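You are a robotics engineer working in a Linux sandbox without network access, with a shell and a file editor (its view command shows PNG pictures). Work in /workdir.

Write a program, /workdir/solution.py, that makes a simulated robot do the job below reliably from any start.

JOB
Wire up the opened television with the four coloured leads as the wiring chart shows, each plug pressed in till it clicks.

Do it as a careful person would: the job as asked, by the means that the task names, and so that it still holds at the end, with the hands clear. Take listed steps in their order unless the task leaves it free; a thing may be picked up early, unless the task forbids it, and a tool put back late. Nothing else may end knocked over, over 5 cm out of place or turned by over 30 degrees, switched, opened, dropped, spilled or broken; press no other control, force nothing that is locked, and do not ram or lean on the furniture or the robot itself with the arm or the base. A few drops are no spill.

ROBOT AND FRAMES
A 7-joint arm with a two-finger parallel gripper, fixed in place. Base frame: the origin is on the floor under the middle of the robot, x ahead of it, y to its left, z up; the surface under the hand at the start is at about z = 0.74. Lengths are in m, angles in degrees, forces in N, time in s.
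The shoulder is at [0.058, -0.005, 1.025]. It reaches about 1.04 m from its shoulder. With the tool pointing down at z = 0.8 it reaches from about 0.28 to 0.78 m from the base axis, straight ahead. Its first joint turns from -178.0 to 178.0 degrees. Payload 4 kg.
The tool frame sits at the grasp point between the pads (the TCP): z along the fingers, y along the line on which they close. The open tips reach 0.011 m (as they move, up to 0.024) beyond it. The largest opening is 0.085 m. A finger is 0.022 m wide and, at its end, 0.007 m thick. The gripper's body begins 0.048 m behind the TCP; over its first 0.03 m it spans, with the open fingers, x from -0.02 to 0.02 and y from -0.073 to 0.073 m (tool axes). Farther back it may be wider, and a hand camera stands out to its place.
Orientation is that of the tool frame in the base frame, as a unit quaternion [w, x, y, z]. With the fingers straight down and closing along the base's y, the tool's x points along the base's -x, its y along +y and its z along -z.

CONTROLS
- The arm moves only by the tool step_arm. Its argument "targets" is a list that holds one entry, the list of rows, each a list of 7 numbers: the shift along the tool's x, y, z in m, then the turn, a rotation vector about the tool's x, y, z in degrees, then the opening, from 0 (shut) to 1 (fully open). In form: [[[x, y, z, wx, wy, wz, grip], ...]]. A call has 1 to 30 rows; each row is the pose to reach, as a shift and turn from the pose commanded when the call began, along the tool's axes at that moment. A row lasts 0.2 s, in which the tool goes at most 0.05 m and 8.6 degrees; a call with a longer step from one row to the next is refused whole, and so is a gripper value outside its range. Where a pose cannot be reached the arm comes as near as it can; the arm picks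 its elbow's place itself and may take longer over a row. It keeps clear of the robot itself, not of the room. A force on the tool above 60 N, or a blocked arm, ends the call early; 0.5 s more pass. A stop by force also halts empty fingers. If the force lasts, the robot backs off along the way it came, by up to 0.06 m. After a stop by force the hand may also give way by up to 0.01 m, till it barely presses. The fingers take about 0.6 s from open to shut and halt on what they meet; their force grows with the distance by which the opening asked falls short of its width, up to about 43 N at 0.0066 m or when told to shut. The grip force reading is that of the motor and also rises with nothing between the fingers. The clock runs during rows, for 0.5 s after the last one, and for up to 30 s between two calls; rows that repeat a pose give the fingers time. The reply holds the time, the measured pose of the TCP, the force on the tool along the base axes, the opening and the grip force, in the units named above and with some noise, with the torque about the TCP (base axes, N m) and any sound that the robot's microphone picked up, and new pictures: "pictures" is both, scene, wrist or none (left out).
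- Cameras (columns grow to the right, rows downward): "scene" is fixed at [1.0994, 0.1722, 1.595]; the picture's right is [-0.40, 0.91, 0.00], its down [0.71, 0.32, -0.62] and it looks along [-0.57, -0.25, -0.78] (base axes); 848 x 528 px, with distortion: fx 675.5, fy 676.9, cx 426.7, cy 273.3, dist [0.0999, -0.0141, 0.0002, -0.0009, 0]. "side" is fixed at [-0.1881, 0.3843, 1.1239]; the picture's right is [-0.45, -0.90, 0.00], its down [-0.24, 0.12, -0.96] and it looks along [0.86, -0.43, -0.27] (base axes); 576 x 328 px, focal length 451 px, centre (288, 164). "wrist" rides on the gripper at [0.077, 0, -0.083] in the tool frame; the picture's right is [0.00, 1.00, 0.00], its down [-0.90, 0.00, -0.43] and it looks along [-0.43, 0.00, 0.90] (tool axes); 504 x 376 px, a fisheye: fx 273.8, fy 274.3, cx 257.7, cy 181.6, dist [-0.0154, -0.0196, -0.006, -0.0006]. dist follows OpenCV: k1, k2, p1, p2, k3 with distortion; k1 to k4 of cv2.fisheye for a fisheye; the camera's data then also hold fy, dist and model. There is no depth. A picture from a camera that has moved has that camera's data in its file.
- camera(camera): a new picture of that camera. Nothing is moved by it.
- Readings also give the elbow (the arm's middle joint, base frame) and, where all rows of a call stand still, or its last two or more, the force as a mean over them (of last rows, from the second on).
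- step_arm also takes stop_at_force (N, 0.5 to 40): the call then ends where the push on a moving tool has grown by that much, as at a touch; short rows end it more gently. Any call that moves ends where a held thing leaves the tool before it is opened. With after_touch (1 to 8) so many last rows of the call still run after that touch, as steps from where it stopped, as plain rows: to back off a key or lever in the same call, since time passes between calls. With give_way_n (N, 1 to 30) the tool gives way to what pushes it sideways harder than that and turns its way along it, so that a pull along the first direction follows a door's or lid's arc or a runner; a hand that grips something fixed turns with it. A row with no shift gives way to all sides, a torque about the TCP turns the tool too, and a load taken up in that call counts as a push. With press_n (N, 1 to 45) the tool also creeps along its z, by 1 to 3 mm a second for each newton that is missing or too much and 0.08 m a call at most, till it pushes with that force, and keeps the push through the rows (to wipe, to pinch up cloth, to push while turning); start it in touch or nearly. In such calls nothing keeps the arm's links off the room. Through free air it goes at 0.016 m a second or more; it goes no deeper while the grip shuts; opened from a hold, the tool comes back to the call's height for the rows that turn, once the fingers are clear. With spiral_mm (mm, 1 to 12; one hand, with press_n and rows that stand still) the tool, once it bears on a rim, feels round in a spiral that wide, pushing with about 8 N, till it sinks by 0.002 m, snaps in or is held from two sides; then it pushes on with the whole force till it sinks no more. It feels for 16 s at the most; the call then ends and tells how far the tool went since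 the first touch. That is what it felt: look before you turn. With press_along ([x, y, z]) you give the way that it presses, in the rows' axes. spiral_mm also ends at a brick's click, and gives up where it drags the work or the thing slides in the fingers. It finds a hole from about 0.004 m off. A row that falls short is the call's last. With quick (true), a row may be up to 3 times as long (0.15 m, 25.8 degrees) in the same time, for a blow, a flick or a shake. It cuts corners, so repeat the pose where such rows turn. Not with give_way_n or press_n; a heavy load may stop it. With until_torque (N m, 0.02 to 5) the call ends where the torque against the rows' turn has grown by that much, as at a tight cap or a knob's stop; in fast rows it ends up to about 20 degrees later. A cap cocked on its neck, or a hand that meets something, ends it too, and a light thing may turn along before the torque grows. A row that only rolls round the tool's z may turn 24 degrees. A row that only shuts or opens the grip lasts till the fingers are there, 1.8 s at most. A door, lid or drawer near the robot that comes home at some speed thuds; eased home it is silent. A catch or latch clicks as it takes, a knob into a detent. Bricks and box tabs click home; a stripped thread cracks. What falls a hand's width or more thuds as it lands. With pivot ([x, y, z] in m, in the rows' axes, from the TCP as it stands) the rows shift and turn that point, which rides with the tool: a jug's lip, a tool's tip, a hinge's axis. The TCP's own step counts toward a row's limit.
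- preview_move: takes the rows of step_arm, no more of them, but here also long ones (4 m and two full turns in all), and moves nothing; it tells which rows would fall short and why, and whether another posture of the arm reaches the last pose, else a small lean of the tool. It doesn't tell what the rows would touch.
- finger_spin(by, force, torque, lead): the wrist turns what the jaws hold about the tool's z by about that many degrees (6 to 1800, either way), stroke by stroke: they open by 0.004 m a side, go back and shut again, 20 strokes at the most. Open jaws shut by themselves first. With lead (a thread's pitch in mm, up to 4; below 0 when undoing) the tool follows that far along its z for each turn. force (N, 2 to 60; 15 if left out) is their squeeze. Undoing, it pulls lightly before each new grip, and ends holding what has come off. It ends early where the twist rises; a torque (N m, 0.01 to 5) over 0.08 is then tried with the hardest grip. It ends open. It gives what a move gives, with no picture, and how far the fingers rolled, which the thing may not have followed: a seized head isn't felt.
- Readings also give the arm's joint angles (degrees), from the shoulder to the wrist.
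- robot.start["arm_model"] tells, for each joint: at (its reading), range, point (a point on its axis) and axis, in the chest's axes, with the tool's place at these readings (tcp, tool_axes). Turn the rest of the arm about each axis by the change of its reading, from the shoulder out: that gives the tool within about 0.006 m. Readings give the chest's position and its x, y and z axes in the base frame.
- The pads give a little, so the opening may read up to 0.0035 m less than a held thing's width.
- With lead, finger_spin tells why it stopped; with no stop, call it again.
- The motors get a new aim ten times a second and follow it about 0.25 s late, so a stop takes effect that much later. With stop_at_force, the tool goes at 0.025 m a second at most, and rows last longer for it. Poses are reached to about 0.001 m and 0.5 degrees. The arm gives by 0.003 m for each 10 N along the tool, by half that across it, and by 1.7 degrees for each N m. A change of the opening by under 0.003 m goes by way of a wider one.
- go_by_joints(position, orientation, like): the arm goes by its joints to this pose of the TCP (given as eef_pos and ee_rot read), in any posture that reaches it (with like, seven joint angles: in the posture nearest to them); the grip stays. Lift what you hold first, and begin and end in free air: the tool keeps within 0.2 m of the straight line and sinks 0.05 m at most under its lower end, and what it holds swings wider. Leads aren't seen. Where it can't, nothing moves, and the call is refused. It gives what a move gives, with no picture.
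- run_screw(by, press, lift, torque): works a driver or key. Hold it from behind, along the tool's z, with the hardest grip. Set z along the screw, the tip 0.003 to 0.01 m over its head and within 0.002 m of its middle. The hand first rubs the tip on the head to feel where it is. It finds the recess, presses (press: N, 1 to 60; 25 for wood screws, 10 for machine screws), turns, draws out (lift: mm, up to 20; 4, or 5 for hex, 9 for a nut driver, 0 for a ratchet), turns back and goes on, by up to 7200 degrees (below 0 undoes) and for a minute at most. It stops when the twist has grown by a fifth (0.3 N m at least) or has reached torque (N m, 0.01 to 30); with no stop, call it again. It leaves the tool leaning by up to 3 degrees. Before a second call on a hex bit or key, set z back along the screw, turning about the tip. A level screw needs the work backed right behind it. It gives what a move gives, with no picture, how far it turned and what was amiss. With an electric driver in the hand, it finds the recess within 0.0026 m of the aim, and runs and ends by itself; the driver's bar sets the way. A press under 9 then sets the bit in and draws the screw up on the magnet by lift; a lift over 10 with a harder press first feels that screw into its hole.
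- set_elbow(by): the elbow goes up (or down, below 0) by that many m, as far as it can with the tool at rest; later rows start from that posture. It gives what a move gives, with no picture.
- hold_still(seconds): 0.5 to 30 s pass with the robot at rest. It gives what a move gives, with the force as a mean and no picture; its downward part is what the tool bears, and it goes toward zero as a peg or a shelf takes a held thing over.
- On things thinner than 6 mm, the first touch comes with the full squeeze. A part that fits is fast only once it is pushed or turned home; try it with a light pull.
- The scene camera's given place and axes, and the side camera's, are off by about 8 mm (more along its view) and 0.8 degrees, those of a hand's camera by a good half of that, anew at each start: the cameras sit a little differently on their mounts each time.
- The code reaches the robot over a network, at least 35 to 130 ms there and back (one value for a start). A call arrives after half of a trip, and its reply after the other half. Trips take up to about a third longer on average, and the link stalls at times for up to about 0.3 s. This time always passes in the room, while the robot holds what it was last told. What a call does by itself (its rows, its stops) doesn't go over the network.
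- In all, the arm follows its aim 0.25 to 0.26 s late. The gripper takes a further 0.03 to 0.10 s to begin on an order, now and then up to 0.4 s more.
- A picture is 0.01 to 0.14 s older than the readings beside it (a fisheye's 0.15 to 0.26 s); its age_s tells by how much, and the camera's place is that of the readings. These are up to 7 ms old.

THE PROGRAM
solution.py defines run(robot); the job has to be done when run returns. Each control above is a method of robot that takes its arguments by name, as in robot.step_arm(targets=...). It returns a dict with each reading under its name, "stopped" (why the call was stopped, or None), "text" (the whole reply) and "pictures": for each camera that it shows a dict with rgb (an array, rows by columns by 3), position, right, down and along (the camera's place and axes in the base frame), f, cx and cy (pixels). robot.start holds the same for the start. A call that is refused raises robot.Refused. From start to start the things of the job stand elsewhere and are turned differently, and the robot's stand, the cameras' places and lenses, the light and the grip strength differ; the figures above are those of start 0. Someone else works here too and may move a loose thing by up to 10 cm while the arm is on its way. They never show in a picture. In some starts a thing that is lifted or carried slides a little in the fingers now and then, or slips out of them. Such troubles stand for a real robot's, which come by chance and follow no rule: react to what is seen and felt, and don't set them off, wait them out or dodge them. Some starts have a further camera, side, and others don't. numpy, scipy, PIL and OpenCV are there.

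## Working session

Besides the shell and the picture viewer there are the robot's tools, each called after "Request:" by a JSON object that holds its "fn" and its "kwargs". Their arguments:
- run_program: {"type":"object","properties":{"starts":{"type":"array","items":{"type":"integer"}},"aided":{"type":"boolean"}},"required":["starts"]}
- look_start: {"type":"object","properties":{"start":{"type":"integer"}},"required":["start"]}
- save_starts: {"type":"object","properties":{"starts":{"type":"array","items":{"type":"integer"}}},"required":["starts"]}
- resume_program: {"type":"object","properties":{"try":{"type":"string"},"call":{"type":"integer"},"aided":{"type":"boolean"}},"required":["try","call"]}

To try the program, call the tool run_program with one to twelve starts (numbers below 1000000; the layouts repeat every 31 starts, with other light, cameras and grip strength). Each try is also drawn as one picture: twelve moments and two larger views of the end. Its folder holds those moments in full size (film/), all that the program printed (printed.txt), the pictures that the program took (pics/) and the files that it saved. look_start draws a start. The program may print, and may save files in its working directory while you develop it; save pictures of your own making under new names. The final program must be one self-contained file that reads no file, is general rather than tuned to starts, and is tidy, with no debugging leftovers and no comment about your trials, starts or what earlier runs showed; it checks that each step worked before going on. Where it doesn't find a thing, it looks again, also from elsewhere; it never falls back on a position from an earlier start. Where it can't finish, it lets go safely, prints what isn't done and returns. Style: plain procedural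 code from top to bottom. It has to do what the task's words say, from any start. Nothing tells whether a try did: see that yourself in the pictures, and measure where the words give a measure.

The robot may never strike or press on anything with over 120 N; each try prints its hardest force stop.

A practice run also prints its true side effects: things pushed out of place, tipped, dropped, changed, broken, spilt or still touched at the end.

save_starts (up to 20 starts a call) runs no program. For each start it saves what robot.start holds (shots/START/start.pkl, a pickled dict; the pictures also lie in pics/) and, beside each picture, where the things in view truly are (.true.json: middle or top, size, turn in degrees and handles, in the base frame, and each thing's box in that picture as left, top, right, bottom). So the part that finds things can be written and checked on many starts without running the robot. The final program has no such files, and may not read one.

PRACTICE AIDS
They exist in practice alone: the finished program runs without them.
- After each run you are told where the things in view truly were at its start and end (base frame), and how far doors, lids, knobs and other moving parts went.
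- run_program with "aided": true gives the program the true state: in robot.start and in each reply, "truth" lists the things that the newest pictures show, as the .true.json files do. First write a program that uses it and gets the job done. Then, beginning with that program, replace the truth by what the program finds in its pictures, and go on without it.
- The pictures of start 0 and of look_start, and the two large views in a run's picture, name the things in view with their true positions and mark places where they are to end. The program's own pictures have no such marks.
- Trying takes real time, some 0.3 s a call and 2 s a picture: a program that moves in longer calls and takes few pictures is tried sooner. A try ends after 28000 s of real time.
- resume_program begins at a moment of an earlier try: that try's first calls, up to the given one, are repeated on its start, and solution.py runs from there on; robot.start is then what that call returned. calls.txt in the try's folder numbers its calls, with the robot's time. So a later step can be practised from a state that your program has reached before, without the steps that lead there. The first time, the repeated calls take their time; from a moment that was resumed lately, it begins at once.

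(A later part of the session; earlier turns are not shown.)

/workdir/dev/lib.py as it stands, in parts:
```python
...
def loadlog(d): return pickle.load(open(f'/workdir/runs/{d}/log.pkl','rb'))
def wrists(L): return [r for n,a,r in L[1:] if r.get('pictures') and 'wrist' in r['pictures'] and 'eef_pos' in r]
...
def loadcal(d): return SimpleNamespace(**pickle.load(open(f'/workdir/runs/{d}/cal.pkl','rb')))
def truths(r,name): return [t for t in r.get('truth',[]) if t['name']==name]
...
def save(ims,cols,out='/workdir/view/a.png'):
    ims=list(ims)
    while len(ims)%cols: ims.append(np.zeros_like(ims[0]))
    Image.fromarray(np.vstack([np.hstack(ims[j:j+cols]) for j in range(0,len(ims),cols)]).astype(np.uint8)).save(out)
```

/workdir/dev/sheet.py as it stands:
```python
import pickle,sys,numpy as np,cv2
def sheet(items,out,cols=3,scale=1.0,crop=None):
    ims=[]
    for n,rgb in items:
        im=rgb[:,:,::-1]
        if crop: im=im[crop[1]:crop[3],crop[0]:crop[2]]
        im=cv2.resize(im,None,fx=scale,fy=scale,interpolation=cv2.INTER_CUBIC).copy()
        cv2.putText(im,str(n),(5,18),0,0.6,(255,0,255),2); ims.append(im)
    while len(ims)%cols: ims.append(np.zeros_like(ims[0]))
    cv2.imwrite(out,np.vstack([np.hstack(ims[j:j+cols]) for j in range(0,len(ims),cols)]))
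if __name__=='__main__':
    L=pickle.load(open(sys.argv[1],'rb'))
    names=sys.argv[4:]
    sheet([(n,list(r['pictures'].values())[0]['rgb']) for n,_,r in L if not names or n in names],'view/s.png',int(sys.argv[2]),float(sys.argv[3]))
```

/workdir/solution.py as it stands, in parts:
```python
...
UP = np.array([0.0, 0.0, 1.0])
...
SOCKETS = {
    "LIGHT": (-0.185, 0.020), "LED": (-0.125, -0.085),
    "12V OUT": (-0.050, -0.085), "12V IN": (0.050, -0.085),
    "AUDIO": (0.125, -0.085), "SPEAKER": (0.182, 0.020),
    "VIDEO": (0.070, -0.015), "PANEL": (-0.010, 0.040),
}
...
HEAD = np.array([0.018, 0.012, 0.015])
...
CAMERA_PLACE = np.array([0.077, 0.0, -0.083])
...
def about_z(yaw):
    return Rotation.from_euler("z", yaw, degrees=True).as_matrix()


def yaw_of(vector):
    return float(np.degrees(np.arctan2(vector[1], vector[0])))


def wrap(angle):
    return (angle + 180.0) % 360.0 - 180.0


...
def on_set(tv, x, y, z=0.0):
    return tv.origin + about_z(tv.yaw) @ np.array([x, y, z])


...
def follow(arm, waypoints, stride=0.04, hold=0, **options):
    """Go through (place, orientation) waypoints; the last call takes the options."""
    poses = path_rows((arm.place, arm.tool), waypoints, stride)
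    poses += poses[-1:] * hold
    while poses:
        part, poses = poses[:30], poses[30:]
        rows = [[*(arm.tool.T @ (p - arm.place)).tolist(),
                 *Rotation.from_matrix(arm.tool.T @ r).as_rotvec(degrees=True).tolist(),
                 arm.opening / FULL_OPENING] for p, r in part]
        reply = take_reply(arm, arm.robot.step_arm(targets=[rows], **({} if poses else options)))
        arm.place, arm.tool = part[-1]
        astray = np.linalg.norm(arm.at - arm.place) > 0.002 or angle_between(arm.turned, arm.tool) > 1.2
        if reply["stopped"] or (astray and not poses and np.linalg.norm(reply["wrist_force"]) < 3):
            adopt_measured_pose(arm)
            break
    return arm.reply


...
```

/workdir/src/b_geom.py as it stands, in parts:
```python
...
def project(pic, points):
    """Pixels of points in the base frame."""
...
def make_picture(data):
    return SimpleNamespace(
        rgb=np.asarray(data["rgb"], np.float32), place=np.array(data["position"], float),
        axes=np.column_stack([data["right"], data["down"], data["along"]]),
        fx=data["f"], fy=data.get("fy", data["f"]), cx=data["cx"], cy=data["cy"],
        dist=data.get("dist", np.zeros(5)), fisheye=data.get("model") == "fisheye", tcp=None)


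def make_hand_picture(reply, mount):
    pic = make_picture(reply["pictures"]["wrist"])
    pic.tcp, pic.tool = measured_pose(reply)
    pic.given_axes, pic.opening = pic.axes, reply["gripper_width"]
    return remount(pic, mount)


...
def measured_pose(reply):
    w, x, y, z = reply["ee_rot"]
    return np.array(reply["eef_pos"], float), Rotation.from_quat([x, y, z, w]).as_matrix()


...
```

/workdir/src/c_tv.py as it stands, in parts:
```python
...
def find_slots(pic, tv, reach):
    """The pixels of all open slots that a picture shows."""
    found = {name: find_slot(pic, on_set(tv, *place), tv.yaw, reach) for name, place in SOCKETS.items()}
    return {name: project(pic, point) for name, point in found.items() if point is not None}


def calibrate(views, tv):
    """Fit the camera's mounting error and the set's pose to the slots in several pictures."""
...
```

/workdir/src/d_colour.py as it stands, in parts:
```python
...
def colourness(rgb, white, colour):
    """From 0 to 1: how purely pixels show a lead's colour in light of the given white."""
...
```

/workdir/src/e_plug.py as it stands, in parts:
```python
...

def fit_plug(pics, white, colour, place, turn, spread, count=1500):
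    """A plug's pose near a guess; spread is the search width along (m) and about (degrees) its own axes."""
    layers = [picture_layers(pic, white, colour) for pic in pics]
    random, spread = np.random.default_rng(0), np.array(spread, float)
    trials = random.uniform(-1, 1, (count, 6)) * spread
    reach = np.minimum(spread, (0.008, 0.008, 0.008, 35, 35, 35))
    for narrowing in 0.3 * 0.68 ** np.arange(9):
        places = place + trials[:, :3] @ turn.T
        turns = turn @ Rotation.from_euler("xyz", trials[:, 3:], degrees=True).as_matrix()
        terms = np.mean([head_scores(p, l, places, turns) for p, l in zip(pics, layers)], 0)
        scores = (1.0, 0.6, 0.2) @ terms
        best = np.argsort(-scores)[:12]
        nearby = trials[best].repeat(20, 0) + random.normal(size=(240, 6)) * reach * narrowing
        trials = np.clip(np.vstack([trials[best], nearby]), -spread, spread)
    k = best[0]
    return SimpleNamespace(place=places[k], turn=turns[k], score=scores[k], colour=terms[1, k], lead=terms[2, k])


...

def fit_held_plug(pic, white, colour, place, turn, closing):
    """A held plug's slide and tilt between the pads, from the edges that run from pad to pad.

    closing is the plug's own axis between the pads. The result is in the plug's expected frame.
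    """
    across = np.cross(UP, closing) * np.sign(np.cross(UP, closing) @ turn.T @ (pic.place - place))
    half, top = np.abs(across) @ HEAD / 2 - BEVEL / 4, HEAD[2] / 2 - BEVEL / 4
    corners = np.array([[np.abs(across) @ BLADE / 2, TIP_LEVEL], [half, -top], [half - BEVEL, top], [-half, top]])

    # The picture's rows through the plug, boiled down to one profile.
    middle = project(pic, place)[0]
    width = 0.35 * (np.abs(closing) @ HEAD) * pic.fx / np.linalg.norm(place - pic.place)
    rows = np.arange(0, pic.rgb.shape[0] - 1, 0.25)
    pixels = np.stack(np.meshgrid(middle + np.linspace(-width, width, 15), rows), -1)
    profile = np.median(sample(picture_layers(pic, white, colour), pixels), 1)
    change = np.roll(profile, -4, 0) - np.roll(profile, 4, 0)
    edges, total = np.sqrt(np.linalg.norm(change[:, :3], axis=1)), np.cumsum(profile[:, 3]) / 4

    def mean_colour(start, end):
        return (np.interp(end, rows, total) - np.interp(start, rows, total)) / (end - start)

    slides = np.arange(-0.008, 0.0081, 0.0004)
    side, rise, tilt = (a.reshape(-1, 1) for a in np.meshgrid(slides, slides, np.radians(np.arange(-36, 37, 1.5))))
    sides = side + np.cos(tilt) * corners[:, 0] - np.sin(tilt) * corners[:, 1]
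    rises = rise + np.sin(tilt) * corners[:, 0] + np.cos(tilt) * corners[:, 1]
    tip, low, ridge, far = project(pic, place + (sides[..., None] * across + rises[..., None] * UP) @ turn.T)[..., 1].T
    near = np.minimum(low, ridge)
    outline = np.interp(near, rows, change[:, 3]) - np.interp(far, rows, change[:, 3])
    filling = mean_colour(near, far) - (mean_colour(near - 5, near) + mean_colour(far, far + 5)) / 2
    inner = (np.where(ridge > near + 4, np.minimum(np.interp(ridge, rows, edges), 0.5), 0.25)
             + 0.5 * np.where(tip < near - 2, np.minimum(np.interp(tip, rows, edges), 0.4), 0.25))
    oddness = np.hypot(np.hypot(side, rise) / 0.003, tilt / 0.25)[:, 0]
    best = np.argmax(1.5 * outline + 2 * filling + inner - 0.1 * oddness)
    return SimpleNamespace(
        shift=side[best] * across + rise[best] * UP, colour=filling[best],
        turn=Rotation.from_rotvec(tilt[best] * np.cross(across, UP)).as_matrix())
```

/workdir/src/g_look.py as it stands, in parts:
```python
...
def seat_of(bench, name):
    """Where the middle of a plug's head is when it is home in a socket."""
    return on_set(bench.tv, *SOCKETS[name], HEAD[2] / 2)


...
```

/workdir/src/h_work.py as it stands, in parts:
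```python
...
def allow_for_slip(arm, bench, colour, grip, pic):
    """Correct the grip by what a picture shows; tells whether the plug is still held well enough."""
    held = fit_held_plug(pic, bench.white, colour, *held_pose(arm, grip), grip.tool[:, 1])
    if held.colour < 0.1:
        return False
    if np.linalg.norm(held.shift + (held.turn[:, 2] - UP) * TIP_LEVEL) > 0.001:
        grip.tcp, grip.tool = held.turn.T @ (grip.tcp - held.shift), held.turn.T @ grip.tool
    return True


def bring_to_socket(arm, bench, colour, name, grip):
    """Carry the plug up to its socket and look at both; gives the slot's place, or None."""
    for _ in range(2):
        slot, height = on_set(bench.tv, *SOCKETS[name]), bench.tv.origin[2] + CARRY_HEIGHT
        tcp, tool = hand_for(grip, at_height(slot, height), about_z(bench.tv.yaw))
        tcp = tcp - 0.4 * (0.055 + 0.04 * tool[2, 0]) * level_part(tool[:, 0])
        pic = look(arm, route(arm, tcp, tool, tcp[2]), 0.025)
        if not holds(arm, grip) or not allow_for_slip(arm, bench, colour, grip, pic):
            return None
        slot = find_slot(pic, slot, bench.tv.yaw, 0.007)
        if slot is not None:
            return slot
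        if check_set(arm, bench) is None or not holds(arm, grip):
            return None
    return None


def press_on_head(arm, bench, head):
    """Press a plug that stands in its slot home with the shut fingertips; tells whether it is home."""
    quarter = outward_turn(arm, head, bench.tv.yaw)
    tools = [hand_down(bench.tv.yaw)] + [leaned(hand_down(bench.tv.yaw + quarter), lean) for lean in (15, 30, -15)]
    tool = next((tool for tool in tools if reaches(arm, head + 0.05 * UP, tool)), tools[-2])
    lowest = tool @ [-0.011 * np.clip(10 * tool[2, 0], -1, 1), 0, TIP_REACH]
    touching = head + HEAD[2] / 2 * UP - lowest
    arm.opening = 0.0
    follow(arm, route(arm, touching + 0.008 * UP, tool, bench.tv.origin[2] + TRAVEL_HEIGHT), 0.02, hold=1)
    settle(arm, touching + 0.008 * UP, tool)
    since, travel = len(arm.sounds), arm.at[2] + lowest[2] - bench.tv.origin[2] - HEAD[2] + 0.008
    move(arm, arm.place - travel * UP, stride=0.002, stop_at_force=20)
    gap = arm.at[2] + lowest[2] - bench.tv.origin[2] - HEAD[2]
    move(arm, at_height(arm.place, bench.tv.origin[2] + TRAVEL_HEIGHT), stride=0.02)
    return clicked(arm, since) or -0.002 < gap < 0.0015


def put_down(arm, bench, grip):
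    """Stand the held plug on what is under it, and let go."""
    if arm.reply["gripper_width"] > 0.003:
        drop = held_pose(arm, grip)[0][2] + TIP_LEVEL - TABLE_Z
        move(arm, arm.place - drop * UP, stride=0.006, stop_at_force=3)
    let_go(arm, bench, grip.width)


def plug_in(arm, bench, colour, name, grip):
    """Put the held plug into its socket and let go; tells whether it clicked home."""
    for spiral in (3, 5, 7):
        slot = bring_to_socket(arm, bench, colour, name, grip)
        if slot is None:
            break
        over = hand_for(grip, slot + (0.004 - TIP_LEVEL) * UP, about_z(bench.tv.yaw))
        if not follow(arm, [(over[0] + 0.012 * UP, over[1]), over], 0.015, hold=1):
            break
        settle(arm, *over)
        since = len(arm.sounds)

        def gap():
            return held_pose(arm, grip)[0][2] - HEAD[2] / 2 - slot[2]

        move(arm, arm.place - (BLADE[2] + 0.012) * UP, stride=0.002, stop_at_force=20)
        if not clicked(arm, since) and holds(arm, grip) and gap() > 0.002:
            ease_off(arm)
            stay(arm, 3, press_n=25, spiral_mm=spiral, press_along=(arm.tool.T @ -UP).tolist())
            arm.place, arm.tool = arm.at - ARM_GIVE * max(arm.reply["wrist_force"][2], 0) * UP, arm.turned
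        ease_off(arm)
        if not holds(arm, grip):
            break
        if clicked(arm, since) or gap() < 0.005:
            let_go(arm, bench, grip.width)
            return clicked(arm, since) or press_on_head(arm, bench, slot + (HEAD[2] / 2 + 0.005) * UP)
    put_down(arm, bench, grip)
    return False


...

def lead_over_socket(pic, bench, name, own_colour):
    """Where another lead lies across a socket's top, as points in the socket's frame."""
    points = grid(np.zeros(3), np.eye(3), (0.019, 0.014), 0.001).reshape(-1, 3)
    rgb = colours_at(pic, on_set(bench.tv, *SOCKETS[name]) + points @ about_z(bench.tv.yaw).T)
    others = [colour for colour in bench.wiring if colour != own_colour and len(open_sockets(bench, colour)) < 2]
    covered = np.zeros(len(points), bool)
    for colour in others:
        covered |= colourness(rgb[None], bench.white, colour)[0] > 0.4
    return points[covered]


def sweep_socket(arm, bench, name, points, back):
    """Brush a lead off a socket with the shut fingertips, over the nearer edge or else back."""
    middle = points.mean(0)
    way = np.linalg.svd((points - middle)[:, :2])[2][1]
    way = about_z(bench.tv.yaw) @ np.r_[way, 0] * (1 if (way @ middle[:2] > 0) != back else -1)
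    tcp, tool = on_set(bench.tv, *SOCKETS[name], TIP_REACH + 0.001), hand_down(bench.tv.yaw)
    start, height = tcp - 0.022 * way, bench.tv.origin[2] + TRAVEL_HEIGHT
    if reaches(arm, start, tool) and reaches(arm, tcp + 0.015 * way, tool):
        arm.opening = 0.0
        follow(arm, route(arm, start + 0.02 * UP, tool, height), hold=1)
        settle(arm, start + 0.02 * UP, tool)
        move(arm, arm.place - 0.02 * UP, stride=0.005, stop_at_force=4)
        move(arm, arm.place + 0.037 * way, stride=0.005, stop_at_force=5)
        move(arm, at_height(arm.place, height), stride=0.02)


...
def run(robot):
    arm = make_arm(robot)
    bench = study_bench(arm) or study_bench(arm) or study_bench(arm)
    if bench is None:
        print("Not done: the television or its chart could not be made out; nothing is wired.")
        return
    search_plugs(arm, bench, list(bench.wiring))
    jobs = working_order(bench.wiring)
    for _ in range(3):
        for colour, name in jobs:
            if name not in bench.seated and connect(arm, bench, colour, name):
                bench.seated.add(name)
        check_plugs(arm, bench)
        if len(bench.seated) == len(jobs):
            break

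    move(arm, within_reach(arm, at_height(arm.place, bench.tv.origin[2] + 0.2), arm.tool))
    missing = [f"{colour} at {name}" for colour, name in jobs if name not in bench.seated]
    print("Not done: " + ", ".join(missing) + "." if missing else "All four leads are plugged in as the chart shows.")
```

```bash
cd /workdir && cat > dev/t17.py <<'E'
exec(open('/workdir/dev/lib.py').read())
d='007_start6'
L=loadlog(d); c=loadcal(d)
r=[r for r in wrists(L) if 0.008<r['gripper_width']<0.013][0]
pic=make_hand_picture(r,c.mount)
t=min(truths(r,'orange plug'),key=lambda t:np.linalg.norm(t['centre']-pic.tcp))
u,v=project(pic,np.array(t['centre'])+0.005*UP).astype(int)
col=pic.rgb[v-30:v+34:3,u][None]
hsv=cv2.cvtColor((col*(c.white.mean()/c.white)).astype(np.float32),cv2.COLOR_RGB2HSV)[0]
for a,b,k in zip(col[0],hsv,colourness(col,c.white,'orange')[0]): print(a,np.round(b,2),round(float(k),2))
E
python3 dev/t17.py
```

```text
[200. 167. 114.] [ 37.8    0.47 205.23] 0.11
[202. 168. 113.] [ 37.84   0.48 207.29] 0.11
[202. 169. 113.] [ 38.46   0.48 207.29] 0.07
[198. 165. 113.] [ 37.55   0.47 203.18] 0.13
[199. 168. 116.] [ 38.41   0.45 204.21] 0.07
[185. 128.  84.] [ 27.2    0.58 189.84] 0.54
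[203. 116.  57.] [ 24.69   0.74 208.31] 0.7
[219. 134.  83.] [ 23.39   0.65 224.73] 0.61
[207. 125.  79.] [ 22.51   0.64 212.42] 0.61
[203. 121.  74.] [ 22.72   0.66 208.31] 0.62
[200. 117.  70.] [ 22.5    0.67 205.23] 0.64
[191. 110.  62.] [ 23.    0.7 196. ] 0.66
[187. 106.  58.] [ 22.94   0.71 191.89] 0.67
[181. 102.  54.] [ 23.24   0.72 185.74] 0.68
[169.  94.  50.] [ 22.76   0.72 173.42] 0.68
[150.  82.  44.] [ 22.1    0.73 153.92] 0.67
[136.  73.  35.] [ 23.     0.76 139.56] 0.7
[115.  60.  20.] [ 25.38   0.84 118.01] 0.76
[147. 118.  77.] [ 35.92   0.51 150.85] 0.24
[145. 117.  74.] [ 36.97   0.52 148.79] 0.18
[147. 120.  75.] [ 38.05   0.52 150.85] 0.11
[148. 121.  75.] [ 38.32   0.53 151.87] 0.09
```

```bash
cd /workdir && python3 - <<'E'
s=open('src/e_plug.py').read()
s=s.replace('''np.sign(np.cross(UP, closing) @ turn.T @ (pic.place - place))
    half, top = np.abs(across) @ HEAD / 2 - BEVEL / 4, HEAD[2] / 2 - BEVEL / 4
    corners = np.array([[np.abs(across) @ BLADE / 2, TIP_LEVEL], [half, -top], [half - BEVEL, top], [-half, top]])
''','''np.sign(np.cross(UP, closing) @ turn.T @ pic.tool[:, 0])
    half, top = np.abs(across) @ HEAD / 2, HEAD[2] / 2
    corners = np.array([[np.abs(across) @ BLADE / 2, TIP_LEVEL], [half - BEVEL, top], [half, top - BEVEL],
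                        [half, BEVEL - top], [BEVEL - half, top], [-half, top - BEVEL], [-half, BEVEL - top]])
''')
s=s.replace('''    tip, low, ridge, far = project(pic, place + (sides[..., None] * across + rises[..., None] * UP) @ turn.T)[..., 1].T
    near = np.minimum(low, ridge)
''','''    row = project(pic, place + (sides[..., None] * across + rises[..., None] * UP) @ turn.T)[..., 1].T
    tip, ridge, near, far = row[0], row[1], row[1:].min(0), row[1:].max(0)
''')
open('src/e_plug.py','w').write(s)
s=open('src/h_work.py').read()
s=s.replace("if np.linalg.norm(held.shift + (held.turn[:, 2] - UP) * TIP_LEVEL) > 0.001:","if np.linalg.norm((held.shift + (held.turn[:, 2] - UP) * TIP_LEVEL) * (1, 1, 0.5)) > 0.0025:")
open('src/h_work.py','w').write(s)
E
python3 dev/t15.py
cat > dev/wrap.py <<'E'


# ---- development only
import pickle, traceback, time as _time
_run = run
_S = SimpleNamespace(log=[], marks=[], bench=None, arm=None, pics=True)
class _Spy:
    def __init__(s, r): s._r = r; s.start = r.start; s.Refused = r.Refused; _S.log.append(('start', {}, r.start))
    def __getattr__(s, n):
        f = getattr(s._r, n)
        def g(**k):
            if n == 'step_arm': k = _tamper(s._r, k)
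            r = f(**k); _S.log.append((n, k, r))
            ex = [l[:60] for l in r['text'].split('\n') if l.startswith(('heard', 'stopped'))]
            if ex: print('      #%d' % (len(_S.log) - 1), ex, 'F', r.get('wrist_force'))
            return r
        return g
def _tamper(robot, k): return k
def _truth(colour, place):
    for n, k, r in _S.log[::-1][:12]:
        T = [t for t in r.get('truth', []) if t['name'] == colour + ' plug']
        if T:
            t = min(T, key=lambda t: np.linalg.norm(np.array(t['centre']) - place))
            return t
def _err(colour, place, turn):
    t = _truth(colour, place)
    if t is None: return ''
    return 'err %s yaw %.0f tilt %.0f/%d' % (np.round(turn.T @ (place - 0.005 * turn[:, 2] - t['centre']) * 1000, 1), wrap(yaw_of(turn[:, 0]) - t['yaw']), np.degrees(np.arccos(min(turn[2, 2], 1))), t['tilt'])
def _trace(name, show):
    f = globals()[name]
    def g(*a, **k):
        i = len(_S.log); r = f(*a, **k)
        _S.marks.append((i, len(_S.log), name))
        try: msg = show(r, *a)
        except Exception as e: msg = 'trace error ' + repr(e)
        if msg is not None: print('#%d t%.0f %s %s' % (len(_S.log) - 1, _S.arm.reply['clock'], name, msg))
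        return r
    globals()[name] = g
def _study(r, arm):
    _S.bench = r
    return r and '%s %.1f mount %s' % (np.round(r.tv.origin, 4), r.tv.yaw, np.round(arm.mount[:3] * 1000, 1))
_mk = make_arm
def make_arm(robot):
    _S.arm = _mk(robot); return _S.arm
_trace('study_bench', _study)
_trace('fit_plug', lambda r, pics, w, c, p, t, spread, *a: None if spread[5] > 100 else '%s n%d s%.2f c%.2f l%.2f %s' % (c, len(pics), r.score, r.colour, r.lead, _err(c, r.place, r.turn)) + (' proud %.1f' % ((r.place[2] - _S.bench.tv.origin[2] - 0.0075) * 1000) if spread[0] == 0.005 else ''))
_trace('fit_held_plug', lambda r, pic, w, c, p, t, cl: 'c%.2f shift %s tilt %s | nominal %s | fit %s' % (r.colour, np.round(r.shift * 1000, 1), np.round(Rotation.from_matrix(r.turn).as_rotvec(degrees=True)[:2]), _err(c, p, t), _err(c, p + t @ r.shift, t @ r.turn)))
_trace('search_plugs', lambda r, arm, b, cs: str({c: [(round(f.score, 2), round(f.colour, 2), round(f.lead, 2), np.round(about_z(b.tv.yaw).T @ (f.place - b.tv.origin), 3).tolist()) for f in b.loose[c]] for c in cs}).replace('np.float64', ''))
_ms = match_set
def match_set(pic, near=None):
    r = _ms(pic, near)
    if near is None or r.score < 0.6 or (_S.bench and (np.linalg.norm(r.origin - near.origin) > 0.003 or abs(wrap(r.yaw - near.yaw)) > 1.5)): print('   match_set %.2f' % r.score, np.round(r.origin, 4), round(r.yaw, 1))
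    return r
_trace('pick_up', lambda r, arm, b, c, n, p, sh: '%s %s shift %s -> %s w %s' % (c, n, sh, r and (r.width, np.round(r.tcp * 1000, 1)), arm.reply['gripper_width']))
_trace('bring_to_socket', lambda r, arm, b, c, n, g: 'None w %s' % arm.reply['gripper_width'] if r is None else str(np.round((r - on_set(b.tv, *SOCKETS[n])) * 1000, 1)))
_trace('plug_in', lambda r, arm, b, c, n, g: '%s %s %s %s' % (c, n, r, _err(c, seat_of(b, n), about_z(b.tv.yaw))))
_trace('press_on_head', lambda r, *a: str(r))
_trace('put_down', lambda r, *a: '')
_trace('sweep_socket', lambda r, arm, b, n, pts, back: '%s %d %s' % (n, len(pts), back))
_trace('lead_over_socket', lambda r, pic, b, n, c: '%s %d' % (n, len(r)) if len(r) else None)
def run(robot):
    try:
        _run(_Spy(robot))
    except Exception:
        print(traceback.format_exc())
    pickle.dump(_S.log, open('log.pkl', 'wb'))
    if _S.bench: pickle.dump(dict(mount=_S.arm.mount, tv=_S.bench.tv, white=_S.bench.white, marks=_S.marks), open('cal.pkl', 'wb'))
    print('\n' * 3000)
E
cat src/*.py dev/wrap.py > solution.py; python3 -c "exec(open('/workdir/solution.py').read())"; python3 -m pyflakes solution.py 2>&1 | head
```

```text
start1 blue   w 0.018 T 0 c0.40 tip  0.5  0.0 tilt   3 | tip  1.1  0.8 tilt   3 | tip  1.5  0.3 tilt   5 | tip -0.3 -1.1 tilt   3
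start1 yellow w 0.018 T 0 c0.54 tip -0.1  1.2 tilt  -3 | tip  1.7  2.8 tilt  -2 | tip  0.3  1.2 tilt  -2 | tip -0.1  0.6 tilt  -2
start2 red    w 0.0185 T 2 c0.52 tip  0.0  0.4 tilt   0 | tip -0.4  1.7 tilt  -5 | tip  0.5 -1.1 tilt   6 | tip -0.2 -0.4 tilt   2
start2 yellow w 0.0182 T 1 c0.51 tip  6.7  6.5 tilt   7 | tip  7.3  7.3 tilt   7 | tip  2.3  3.9 tilt   1 | tip  1.7  2.9 tilt   2
start3 blue   w 0.0178 T 1 c0.42 tip  1.4  1.3 tilt   5 | tip  2.0  1.7 tilt   6 | tip  1.5  0.7 tilt   7 | tip  1.4  0.8 tilt   6
start3 red    w 0.0179 T 1 c0.47 tip  0.9  0.4 tilt   2 | tip  0.7 -0.4 tilt   3 | tip  0.9 -1.0 tilt   6 | tip  1.0 -1.1 tilt   6
start4 yellow w 0.018 T 2 c0.55 tip  3.3  4.0 tilt   2 | tip  2.7  3.2 tilt   2 | tip  2.0  1.7 tilt   4 | tip  2.7  3.5 tilt   2
start6 blue   w 0.0181 T 0 c0.41 tip  2.2  0.9 tilt   5 | tip  3.2  2.1 tilt   5 | tip  2.8  1.8 tilt   4 | tip  2.2  0.9 tilt   5
start6 orange w 0.0117 T 1 c0.47 tip  1.0  3.3 tilt   4 | tip  0.7  4.4 tilt   3 | tip  0.9  3.5 tilt   4 | tip  1.0  2.8 tilt   5
start7 blue   w 0.018 T 0 c0.42 tip  0.6  0.9 tilt   5 | tip  2.0  2.9 tilt   5 | tip  0.3  0.1 tilt   5 | tip  0.5  0.2 tilt   6
start7 red    w 0.0182 T 0 c0.48 tip  0.9  2.8 tilt   3 | tip  1.5  3.6 tilt   3 | tip  0.7  2.2 tilt   4 | tip  0.6  3.1 tilt   2
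start7 orange w 0.0182 T 2 c0.43 tip  3.3  5.6 tilt   3 | tip  3.5  6.4 tilt   1 | tip  3.3  5.6 tilt   2 | tip  2.5  4.4 tilt   3
python3.13: No module named pyflakes
```

Request:
{"fn": "run_program", "kwargs": {"starts": [19,14,6,1], "aided": true}}

```text
start 19: the program ran to its end; ended at 354 s after 152 calls; force stops 0; side effects: none; picture: runs/008_start19/film.png
truly, at the start (base frame, m): orange lead middle [0.747, 0.157, 0.747]; orange plug middle [0.774, 0.085, 0.758], turned 180.0 degrees; orange plug middle [0.721, 0.085, 0.758], turned -180.0 degrees; red lead middle [0.623, 0.157, 0.747]; red plug middle [0.649, 0.085, 0.758], turned 180.0 degrees; red plug middle [0.596, 0.085, 0.758], turned -180.0 degrees; blue lead middle [0.498, 0.157, 0.747]; blue plug middle [0.524, 0.085, 0.758], turned 180.0 degrees; blue plug middle [0.471, 0.085, 0.758], turned -180.0 degrees; yellow lead middle [0.372, 0.157, 0.747]; yellow plug middle [0.399, 0.085, 0.758], turned 180.0 degrees; yellow plug middle [0.346, 0.085, 0.758], turned -180.0 degrees; opened television middle [0.506, -0.089, 0.762], turned -179.0 degrees; wiring chart middle [0.522, -0.421, 0.873], turned 178.0 degrees
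truly, at the end (base frame, m): orange lead middle [0.683, 0.006, 0.768]; orange plug middle [0.692, -0.105, 0.785], turned -179.0 degrees; orange plug middle [0.629, -0.001, 0.785], turned -180.0 degrees; red lead middle [0.499, 0.065, 0.767]; red plug middle [0.554, -0.003, 0.785], turned -180.0 degrees; red plug middle [0.454, -0.005, 0.785], turned -179.0 degrees; blue lead middle [0.482, -0.032, 0.774]; blue plug middle [0.517, -0.129, 0.785], turned -180.0 degrees; blue plug middle [0.436, -0.075, 0.785], turned -180.0 degrees; yellow lead middle [0.327, -0.001, 0.771]; yellow plug middle [0.379, -0.007, 0.785], turned -179.0 degrees; yellow plug middle [0.325, -0.113, 0.785], turned -179.0 degrees; opened television middle [0.506, -0.089, 0.762], turned -179.0 degrees; wiring chart middle [0.522, -0.421, 0.873], turned 178.0 degrees

start 14: the program ran to its end; ended at 91 s after 24 calls; force stops 0; side effects: none; picture: runs/008_start14/film.png
truly, at the start (base frame, m): orange lead middle [0.594, 0.534, 0.747]; orange plug middle [0.664, 0.501, 0.758], turned -135.0 degrees; orange plug middle [0.627, 0.464, 0.758], turned -135.0 degrees; red lead middle [0.506, 0.446, 0.747]; red plug middle [0.575, 0.413, 0.758], turned -135.0 degrees; red plug middle [0.538, 0.376, 0.758], turned -135.0 degrees; blue lead middle [0.417, 0.357, 0.747]; blue plug middle [0.487, 0.324, 0.758], turned -135.0 degrees; blue plug middle [0.45, 0.288, 0.758], turned -135.0 degrees; yellow lead middle [0.329, 0.268, 0.747]; yellow plug middle [0.398, 0.236, 0.758], turned -135.0 degrees; yellow plug middle [0.362, 0.199, 0.758], turned -135.0 degrees; opened television middle [0.648, 0.2, 0.762], turned -134.0 degrees
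truly, at the end (base frame, m): orange lead middle [0.594, 0.534, 0.747]; orange plug middle [0.664, 0.501, 0.758], turned -135.0 degrees; orange plug middle [0.627, 0.464, 0.758], turned -135.0 degrees; red lead middle [0.506, 0.446, 0.747]; red plug middle [0.575, 0.413, 0.758], turned -135.0 degrees; red plug middle [0.538, 0.376, 0.758], turned -135.0 degrees; blue lead middle [0.417, 0.357, 0.747]; blue plug middle [0.487, 0.324, 0.758], turned -135.0 degrees; blue plug middle [0.45, 0.288, 0.758], turned -135.0 degrees; yellow lead middle [0.329, 0.268, 0.747]; yellow plug middle [0.398, 0.236, 0.758], turned -135.0 degrees; yellow plug middle [0.362, 0.199, 0.758], turned -135.0 degrees; opened television middle [0.648, 0.2, 0.762], turned -134.0 degrees; wiring chart middle [0.874, 0.042, 0.873], turned -130.0 degrees

start 6: the program ran to its end; ended at 88 s after 24 calls; force stops 0; side effects: none; picture: runs/008_start6/film.png
truly, at the start (base frame, m): orange lead middle [0.523, 0.604, 0.747]; orange plug middle [0.593, 0.572, 0.758], turned -135.0 degrees; orange plug middle [0.556, 0.535, 0.758], turned -135.0 degrees; red lead middle [0.435, 0.516, 0.747]; red plug middle [0.505, 0.483, 0.758], turned -135.0 degrees; red plug middle [0.468, 0.447, 0.758], turned -135.0 degrees; blue lead middle [0.347, 0.428, 0.747]; blue plug middle [0.416, 0.395, 0.758], turned -135.0 degrees; blue plug middle [0.379, 0.358, 0.758], turned -135.0 degrees; yellow lead middle [0.258, 0.339, 0.747]; yellow plug middle [0.328, 0.307, 0.758], turned -135.0 degrees; yellow plug middle [0.291, 0.27, 0.758], turned -135.0 degrees; opened television middle [0.54, 0.25, 0.762], turned -140.0 degrees
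truly, at the end (base frame, m): orange lead middle [0.523, 0.604, 0.747]; orange plug middle [0.593, 0.572, 0.758], turned -135.0 degrees; orange plug middle [0.556, 0.535, 0.758], turned -135.0 degrees; red lead middle [0.435, 0.516, 0.747]; red plug middle [0.505, 0.483, 0.758], turned -135.0 degrees; red plug middle [0.468, 0.447, 0.758], turned -135.0 degrees; blue lead middle [0.347, 0.428, 0.747]; blue plug middle [0.416, 0.395, 0.758], turned -135.0 degrees; blue plug middle [0.379, 0.358, 0.758], turned -135.0 degrees; yellow lead middle [0.258, 0.339, 0.747]; yellow plug middle [0.328, 0.307, 0.758], turned -135.0 degrees; yellow plug middle [0.291, 0.27, 0.758], turned -135.0 degrees; opened television middle [0.54, 0.25, 0.762], turned -140.0 degrees; wiring chart middle [0.809, 0.087, 0.873], turned -133.0 degrees

start 1: the program ran to its end; ended at 88 s after 24 calls; force stops 0; side effects: none; picture: runs/008_start1/film.png
truly, at the start (base frame, m): orange lead middle [0.747, 0.107, 0.747]; orange plug middle [0.774, 0.035, 0.758], turned 180.0 degrees; orange plug middle [0.721, 0.035, 0.758], turned -180.0 degrees; red lead middle [0.623, 0.107, 0.747]; red plug middle [0.649, 0.035, 0.758], turned 180.0 degrees; red plug middle [0.596, 0.035, 0.758], turned -180.0 degrees; blue lead middle [0.498, 0.107, 0.747]; blue plug middle [0.524, 0.035, 0.758], turned 180.0 degrees; blue plug middle [0.471, 0.035, 0.758], turned -180.0 degrees; yellow lead middle [0.372, 0.107, 0.747]; yellow plug middle [0.399, 0.035, 0.758], turned 180.0 degrees; yellow plug middle [0.346, 0.035, 0.758], turned -180.0 degrees
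truly, at the end (base frame, m): orange lead middle [0.747, 0.107, 0.747]; orange plug middle [0.774, 0.035, 0.758], turned 180.0 degrees; orange plug middle [0.721, 0.035, 0.758], turned -180.0 degrees; red lead middle [0.623, 0.107, 0.747]; red plug middle [0.649, 0.035, 0.758], turned 180.0 degrees; red plug middle [0.596, 0.035, 0.758], turned -180.0 degrees; blue lead middle [0.498, 0.107, 0.747]; blue plug middle [0.524, 0.035, 0.758], turned 180.0 degrees; blue plug middle [0.471, 0.035, 0.758], turned -180.0 degrees; yellow lead middle [0.372, 0.107, 0.747]; yellow plug middle [0.399, 0.035, 0.758], turned 180.0 degrees; yellow plug middle [0.346, 0.035, 0.758], turned -180.0 degrees; opened television middle [0.536, -0.148, 0.762], turned -175.0 degrees; wiring chart middle [0.659, -0.466, 0.873], turned -179.0 degrees
```

```bash
cd /workdir; grep -v '^$' runs/008_start14/printed.txt | cut -c1-220; grep -v '^$' runs/008_start19/printed.txt | cut -c1-240
```

```text
   match_set 0.73 [0.652 0.182 0.781] -133.0
   match_set 0.73 [0.652 0.18  0.781] -133.0
   match_set 0.73 [0.652 0.18  0.781] -133.0
Not done: the television or its chart could not be made out; nothing is wired.
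   match_set 0.75 [ 0.486 -0.082  0.781] -179.0
#8 t34 study_bench [ 0.5055 -0.0889  0.7802] -179.3 mount [-4.3  0.9  1.6]
#12 t44 search_plugs {'red': [((1.09), (0.48), (0.68), [-0.144, -0.171, -0.017]), ((1.02), (0.48), (0.61), [-0.093, -0.172, -0.018])], 'orange': [((0.9), (0.25), (0.48), [-0.268, -0.169, -0.016]), ((0.85), (0.24), (0.5), [-0.217, -0.169, -0
#15 t68 fit_plug blue n2 s0.85 c0.29 l0.61 err [0.2 0.3 0.1] yaw 1 tilt 4/0
#16 t71 fit_plug blue n3 s0.90 c0.33 l0.54 err [-0.1  0.1 -0. ] yaw -3 tilt 3/0
#21 t77 pick_up blue VIDEO shift 0 -> (np.float64(0.018), array([ 0. , -0.6, 20.6])) w 0.0181
#22 t80 fit_held_plug c0.37 shift [0.  1.2 2. ] tilt [7. 0.] | nominal err [-0.2 -0.5 -0.4] yaw -1 tilt 0/4 | fit err [-0.2  1.6  1.4] yaw -1 tilt 8/4
#22 t80 bring_to_socket [-0.4 -0.4  0. ]
      #26 ['stopped in row 9: the force on the tool changed by as much a'] F [-0.2, -0.3, 2.2]
      #28 ['heard: snap', 'stopped in row 3: it sank and bears again, or is held from t'] F [0.4, 0.5, 0.4]
#31 t96 plug_in blue VIDEO True err [ 0.6 -1.3 -2.3] yaw -0 tilt 0/1
#34 t103 fit_plug blue n2 s0.89 c0.34 l0.57 err [ 0.8 -0.2 -1.1] yaw 2 tilt 11/9
#35 t106 fit_plug blue n3 s0.92 c0.36 l0.50 err [ 0.7 -0.3 -1.2] yaw 1 tilt 10/9
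#38 t110 pick_up blue PANEL shift 0 -> (np.float64(0.018), array([ 0. , -0.7, 20.8])) w 0.0185
#39 t114 fit_held_plug c0.39 shift [0.  1.2 1.6] tilt [6. 0.] | nominal err [-0.1 -0.3  0.2] yaw 1 tilt 0/3 | fit err [-0.1  1.6  1.7] yaw 1 tilt 6/3
#39 t114 bring_to_socket [-0.1 -0.3  0. ]
      #41 ['heard: snap', 'stopped in row 14: the force on the tool changed by as much '] F [0.9, -2.5, 0.3]
#44 t123 plug_in blue PANEL True err [ 1.  -0.2 -2.3] yaw -0 tilt 0/2
#47 t131 fit_plug red n2 s0.97 c0.44 l0.72 err [ 0.3 -0.5 -0.4] yaw -3 tilt 3/0
#48 t133 fit_plug red n3 s1.06 c0.50 l0.67 err [ 0.2 -0.6 -0.7] yaw -1 tilt 2/0
#52 t139 pick_up red 12V IN shift 0 -> (np.float64(0.018), array([ 0. ,  0.4, 20.4])) w 0.0179
#53 t142 fit_held_plug c0.53 shift [0.  1.2 1.2] tilt [3. 0.] | nominal err [ 0.4 -1.  -1.7] yaw -0 tilt 0/1 | fit err [ 0.4  0.4 -0.5] yaw -0 tilt 3/1
#53 t142 bring_to_socket [-1.2 -0.3  0. ]
      #55 ['heard: snap', 'stopped in row 14: the force on the tool changed by as much '] F [-0.5, 0.1, 0.2]
#58 t151 plug_in red 12V IN True err [-0.5 -0.5 -2.3] yaw -0 tilt 0/1
#61 t159 fit_plug red n2 s0.98 c0.46 l0.70 err [1.1 0.2 0. ] yaw 4 tilt 8/5
#62 t162 fit_plug red n3 s1.03 c0.49 l0.57 err [ 0.7 -0.  -0.7] yaw 2 tilt 7/5
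#67 t168 pick_up red 12V OUT shift 0 -> (np.float64(0.018), array([ 0. ,  0.4, 20.4])) w 0.0182
#68 t171 fit_held_plug c0.54 shift [0.  1.2 1.6] tilt [0. 0.] | nominal err [ 0.1 -0.3 -0.7] yaw 2 tilt 0/1 | fit err [0.1 0.9 0.9] yaw 2 tilt 0/1
#68 t171 bring_to_socket [-1.2  0.7  0. ]
      #71 ['heard: snap'] F [-3.6, 0.1, 18.7]
#74 t180 plug_in red 12V OUT True err [-0.5  0.3 -2.3] yaw 1 tilt 0/1
#77 t189 fit_plug yellow n2 s0.97 c0.48 l0.74 err [ 1.3 -0.1 -0.4] yaw 2 tilt 3/0
#78 t191 fit_plug yellow n3 s1.03 c0.54 l0.68 err [ 1.4 -0.  -0.2] yaw 1 tilt 3/0
#82 t196 pick_up yellow AUDIO shift 0 -> (np.float64(0.018), array([ 0. ,  0.4, 20.1])) w 0.0181
#83 t199 fit_held_plug c0.51 shift [0.  2.4 3.2] tilt [2. 0.] | nominal err [ 0.5 -0.5 -0.8] yaw 1 tilt 0/0 | fit err [0.5 2.1 2.4] yaw 1 tilt 1/0
#83 t199 bring_to_socket [-1.1 -1.   0. ]
      #86 ['stopped in row 9: the force on the tool changed by as much a'] F [0.1, 0.3, 1.3]
      #88 ['heard: snap', 'stopped in row 3: it sank and bears again, or is held from t'] F [1.1, 1.1, 0.9]
#91 t216 plug_in yellow AUDIO True err [-0.6 -1.6 -2.3] yaw 1 tilt 0/1
#94 t225 fit_plug yellow n2 s1.04 c0.61 l0.73 err [-0.2 -0.6 -0.3] yaw -2 tilt 9/8
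#95 t227 fit_plug yellow n3 s1.07 c0.63 l0.67 err [ 0.2 -0.3 -0.8] yaw -2 tilt 8/8
#99 t233 pick_up yellow SPEAKER shift 0 -> (np.float64(0.018), array([ 0. ,  0.4, 20.7])) w 0.0186
#100 t236 fit_held_plug c0.57 shift [0.  1.2 0.8] tilt [2. 0.] | nominal err [0.8 0.1 0.1] yaw -0 tilt 0/3 | fit err [0.8 1.5 0.8] yaw -0 tilt 2/3
#100 t236 bring_to_socket [-0.1 -1.5  0. ]
      #103 ['heard: snap', 'stopped in row 14: the force on the tool changed by as much '] F [0.2, 0.6, 0.2]
#106 t246 plug_in yellow SPEAKER True err [ 1.2 -1.9 -2.3] yaw -0 tilt 0/1
#109 t254 fit_plug orange n2 s0.80 c0.25 l0.64 err [ 0.1  0.4 -0.3] yaw 1 tilt 2/0
#110 t257 fit_plug orange n3 s0.85 c0.30 l0.61 err [0.1 0.4 0.6] yaw 1 tilt 2/0
#115 t263 pick_up orange LED shift 0 -> (np.float64(0.018), array([ 0. , -0.3, 21.2])) w 0.0181
#116 t266 fit_held_plug c0.45 shift [0.  5.2 6.8] tilt [-2.  0.] | nominal err [-0.2  0.4  0.2] yaw -0 tilt 0/2 | fit err [-0.2  5.3  7.2] yaw -0 tilt 1/2
#116 t266 bring_to_socket [-0.9  1.8  0. ]
      #120 ['stopped in row 11: the force on the tool changed by as much '] F [-0.4, 0.3, 1.6]
      #122 ['stopped in row 3: it sank and bears again, or is held from t'] F [-0.1, 0.7, -0.5]
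#124 t285 fit_held_plug c0.41 shift [ 0.  -0.4  2.4] tilt [3. 0.] | nominal err [0.  4.5 4.2] yaw 0 tilt 0/2 | fit err [0.  4.7 6.4] yaw 0 tilt 3/2
#124 t285 bring_to_socket [-1.4  1.8  0. ]
      #126 ['stopped in row 10: the force on the tool changed by as much '] F [-0.2, -0.8, 1.3]
      #128 ['heard: snap', 'stopped in row 3: it sank and bears again, or is held from t'] F [-0.4, -1.0, -0.3]
#131 t301 plug_in orange LED True err [-0.5  1.4 -2.3] yaw -0 tilt 0/1
#134 t309 fit_plug orange n2 s0.81 c0.25 l0.66 err [0.9 0.6 1. ] yaw 4 tilt 9/6
#135 t315 fit_plug orange n3 s0.76 c0.22 l0.58 err [0.2 0.3 0.1] yaw 2 tilt 7/6
#138 t319 pick_up orange LIGHT shift 0 -> (np.float64(0.012), array([10.5, -0. , 23.4])) w 0.0118
#139 t323 fit_held_plug c0.57 shift [-0.8  0.   1.2] tilt [0. 0.] | nominal err [0.7 0.4 0.2] yaw 1 tilt 0/1 | fit err [-0.1  0.4  1.4] yaw 1 tilt 0/1
#139 t323 bring_to_socket [0.3 1.2 0. ]
      #141 ['stopped in row 13: the force on the tool changed by as much '] F [-2.7, 1.2, 2.5]
      #143 ['heard: snap', 'stopped in row 3: it sank and bears again, or is held from t'] F [2.9, 0.9, 0.4]
#146 t336 plug_in orange LIGHT True err [ 1.3  1.7 -2.3] yaw -0 tilt 0/0
#151 t349 fit_plug red n2 s1.08 c0.51 l0.54 err [-1.   1.1 -0.9] yaw 1 tilt 2/0 proud 1.4
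#151 t349 fit_plug red n3 s1.11 c0.55 l0.56 err [-0.9 -1.3 -0.9] yaw -3 tilt 5/0 proud 1.5
#151 t349 fit_plug orange n3 s1.04 c0.48 l0.66 err [ 1.6  0.9 -0.7] yaw -0 tilt 0/0 proud 1.5
#151 t349 fit_plug orange n2 s1.09 c0.52 l0.41 err [-1.7  2.1 -1.9] yaw 2 tilt 3/1 proud 0.5
#151 t349 fit_plug yellow n2 s1.09 c0.61 l0.71 err [ 1.2 -0.6 -0.4] yaw 1 tilt 2/1 proud 1.9
#151 t349 fit_plug yellow n1 s1.20 c0.65 l0.49 err [ 0.8 -3.5 -1.9] yaw 0 tilt 2/1 proud 0.5
#151 t349 fit_plug blue n4 s0.81 c0.22 l0.34 err [ 1.2  0.7 -0.7] yaw 3 tilt 5/1 proud 1.6
#151 t349 fit_plug blue n3 s0.97 c0.41 l0.57 err [ 0.7 -0.2 -0.5] yaw 0 tilt 2/1 proud 1.8
All four leads are plugged in as the chart shows.
```

```bash
cd /workdir && cat > dev/t18.py <<'E'
exec(open('/workdir/dev/lib.py').read())
ims=[]
for d in ('008_start14','008_start6','008_start1','008_start19'):
    L=loadlog(d); tv=match_set(make_picture(L[0][2]['pictures']['scene']))
    views=[]
    for r in wrists(L)[1:4]:
        pic=make_hand_picture(r,np.zeros(6)); tv=match_set(pic,tv); views.append((pic,find_slots(pic,tv,0.008)))
        print(d,np.round(tv.origin,3),tv.yaw,round(tv.score,2),list(views[-1][1])); 
        if d[-2:] in('14','t6'): ims.append(pic.rgb)
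    print(calibrate(views,tv))
save(ims,3)
E
python3 dev/t18.py
```

```text
008_start14 [0.647 0.202 0.781] -133.0 0.82 ['LIGHT', 'LED', '12V OUT', '12V IN', 'AUDIO', 'SPEAKER', 'VIDEO', 'PANEL']
008_start14 [0.65  0.202 0.781] -133.0 0.79 ['LIGHT', 'PANEL']
008_start14 [0.65  0.199 0.781] -133.0 0.79 ['LIGHT', 'SPEAKER', 'VIDEO', 'PANEL']
(array([-0.00277085,  0.00070025,  0.00120931,  0.00122043, -0.00445223,
        0.00653871]), namespace(origin=array([0.64814331, 0.19987859, 0.78044315]), yaw=-133.2776129251632), 0.10976247649750434)
008_start6 [0.541 0.249 0.781] -140.0 0.76 ['LED', '12V OUT', '12V IN', 'AUDIO', 'SPEAKER', 'VIDEO']
008_start6 [0.539 0.256 0.781] -140.0 0.74 ['LED', '12V OUT', 'PANEL']
008_start6 [0.541 0.254 0.781] -140.0 0.74 ['LED', '12V OUT', '12V IN', 'AUDIO', 'SPEAKER', 'VIDEO', 'PANEL']
(array([ 0.00481648,  0.00275147, -0.00991454, -0.00408419, -0.00377068,
        0.01196197]), namespace(origin=array([0.53919163, 0.24987958, 0.78044339]), yaw=-140.62161337378237), 0.11369431339086154)
008_start1 [ 0.54  -0.149  0.781] -175.0 0.81 ['LIGHT', 'LED', '12V OUT', '12V IN', 'AUDIO', 'SPEAKER', 'VIDEO', 'PANEL']
008_start1 [ 0.537 -0.152  0.781] -175.0 0.78 ['LIGHT', '12V OUT', 'PANEL']
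008_start1 [ 0.532 -0.147  0.781] -175.0 0.79 ['LIGHT', 'LED', '12V OUT', '12V IN', 'AUDIO', 'SPEAKER', 'VIDEO', 'PANEL']
(array([ 0.00328884, -0.0031547 ,  0.00014873, -0.00561843, -0.00298197,
       -0.00046368]), namespace(origin=array([ 0.53592176, -0.14746924,  0.78137118]), yaw=-175.248861416626), 0.18775926783021077)
008_start19 [ 0.504 -0.085  0.781] -179.0 0.8 ['LIGHT', 'LED', '12V OUT', '12V IN', 'AUDIO', 'SPEAKER', 'VIDEO', 'PANEL']
008_start19 [ 0.511 -0.09   0.781] -178.0 0.79 ['LIGHT', 'LED', '12V OUT', 'PANEL']
008_start19 [ 0.506 -0.093  0.781] -178.0 0.79 ['LIGHT', 'LED', '12V OUT', '12V IN', 'AUDIO', 'SPEAKER', 'VIDEO']
(array([-0.0043151 ,  0.00085531,  0.00159605, -0.00074656, -0.00477203,
        0.01552966]), namespace(origin=array([ 0.50554222, -0.08891611,  0.78022744]), yaw=-179.31753689875023), 0.12601524833868608)
```

View /workdir/view/a.png

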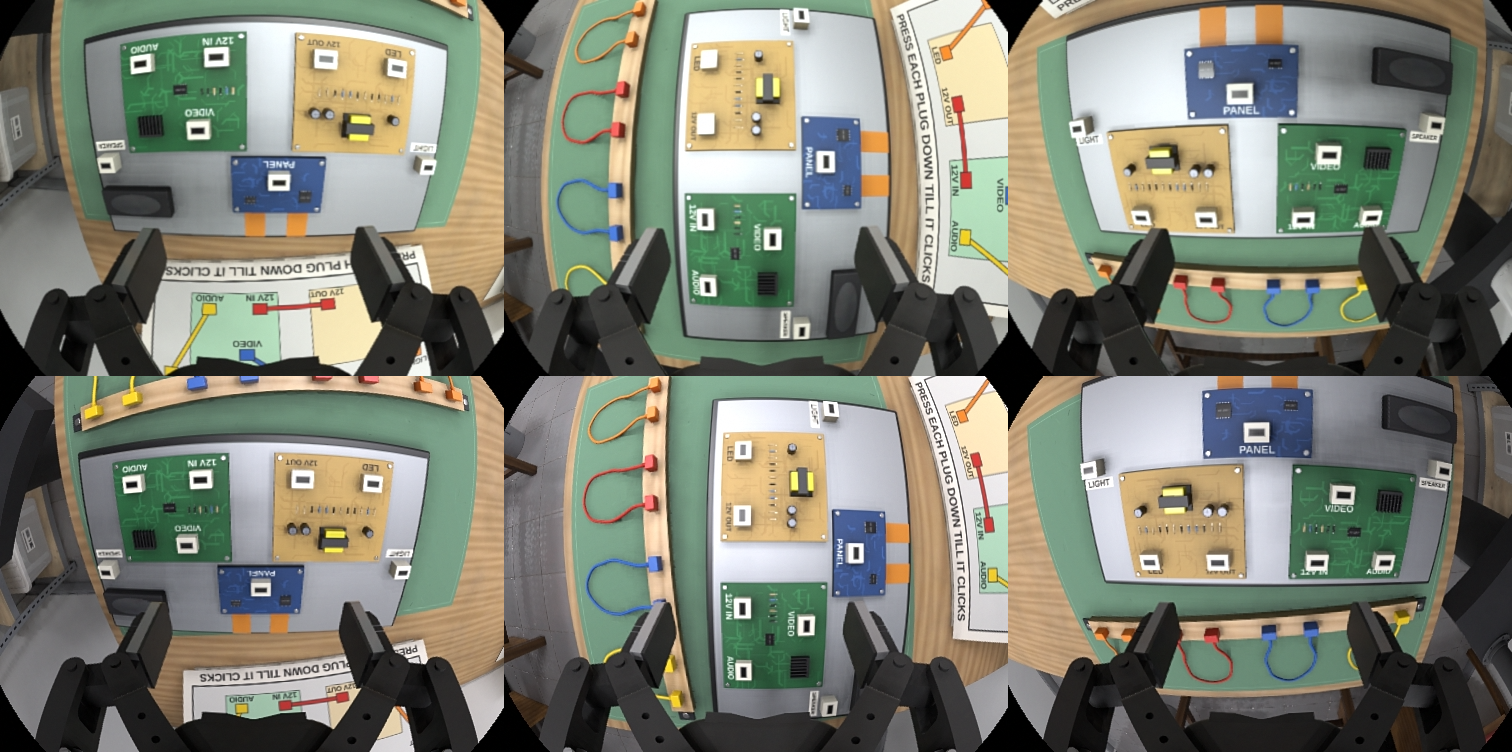

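```bash
cd /workdir && cat > dev/t19.py <<'E'
exec(open('/workdir/dev/lib.py').read())
for s in (0,1,6,14,19,2,3,4,7,20,25,30):
    st=pickle.load(open(f'shots/{s}/start.pkl','rb')); w=st['pictures']['wrist']; p,R=measured_pose(st)
    try: m=np.round((CAMERA_PLACE+loadcal(f'007_start{s}').mount[:3])*1000,1)
    except Exception: m=None
    print(s,np.round(R.T@(np.array(w['position'])-p)*1000,1),m,np.round(R.T@w['along'],3),w['f'],w['cx'],w['cy'],w['rgb'].shape)
E
python3 dev/t19.py
```

```text
0 [ 77.6  -0.5 -83.1] None [-0.43   0.001  0.903] 273.8 257.7 181.6 (376, 504, 3)
1 [ 77.7   0.1 -83.2] [ 80.1  -4.  -82.4] [-0.431  0.001  0.902] 273.8 257.7 181.6 (376, 504, 3)
6 [ 77.   -0.6 -83.2] [ 81.9   2.5 -93.2] [-0.429 -0.001  0.903] 273.8 257.7 181.6 (376, 504, 3)
14 [ 77.9  -0.6 -83.2] None [-0.429 -0.     0.903] 273.8 257.7 181.6 (376, 504, 3)
19 [ 76.8   0.9 -82.9] None [-0.43  -0.001  0.903] 273.8 257.7 181.6 (376, 504, 3)
2 [ 77.7  -0.6 -83.4] [ 74.6   3.8 -79.4] [-0.432  0.001  0.902] 273.8 257.7 181.6 (376, 504, 3)
3 [ 76.5  -0.8 -83.2] [ 76.5   1.9 -86.5] [-0.431  0.     0.902] 273.8 257.7 181.6 (376, 504, 3)
4 [ 76.5   0.7 -83.1] [ 72.7   0.7 -75.4] [-0.43   0.     0.903] 273.8 257.7 181.6 (376, 504, 3)
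7 [ 76.7   0.9 -83. ] [ 74.7   0.8 -87.9] [-0.431  0.001  0.902] 273.8 257.7 181.6 (376, 504, 3)
20 [ 77.4   0.6 -83.2] None [-0.43  -0.001  0.903] 273.8 257.7 181.6 (376, 504, 3)
25 [ 76.3   0.3 -83.1] None [-0.431 -0.     0.902] 273.8 257.7 181.6 (376, 504, 3)
30 [ 78.   -0.6 -83.3] None [-0.43  -0.     0.903] 273.8 257.7 181.6 (376, 504, 3)
```

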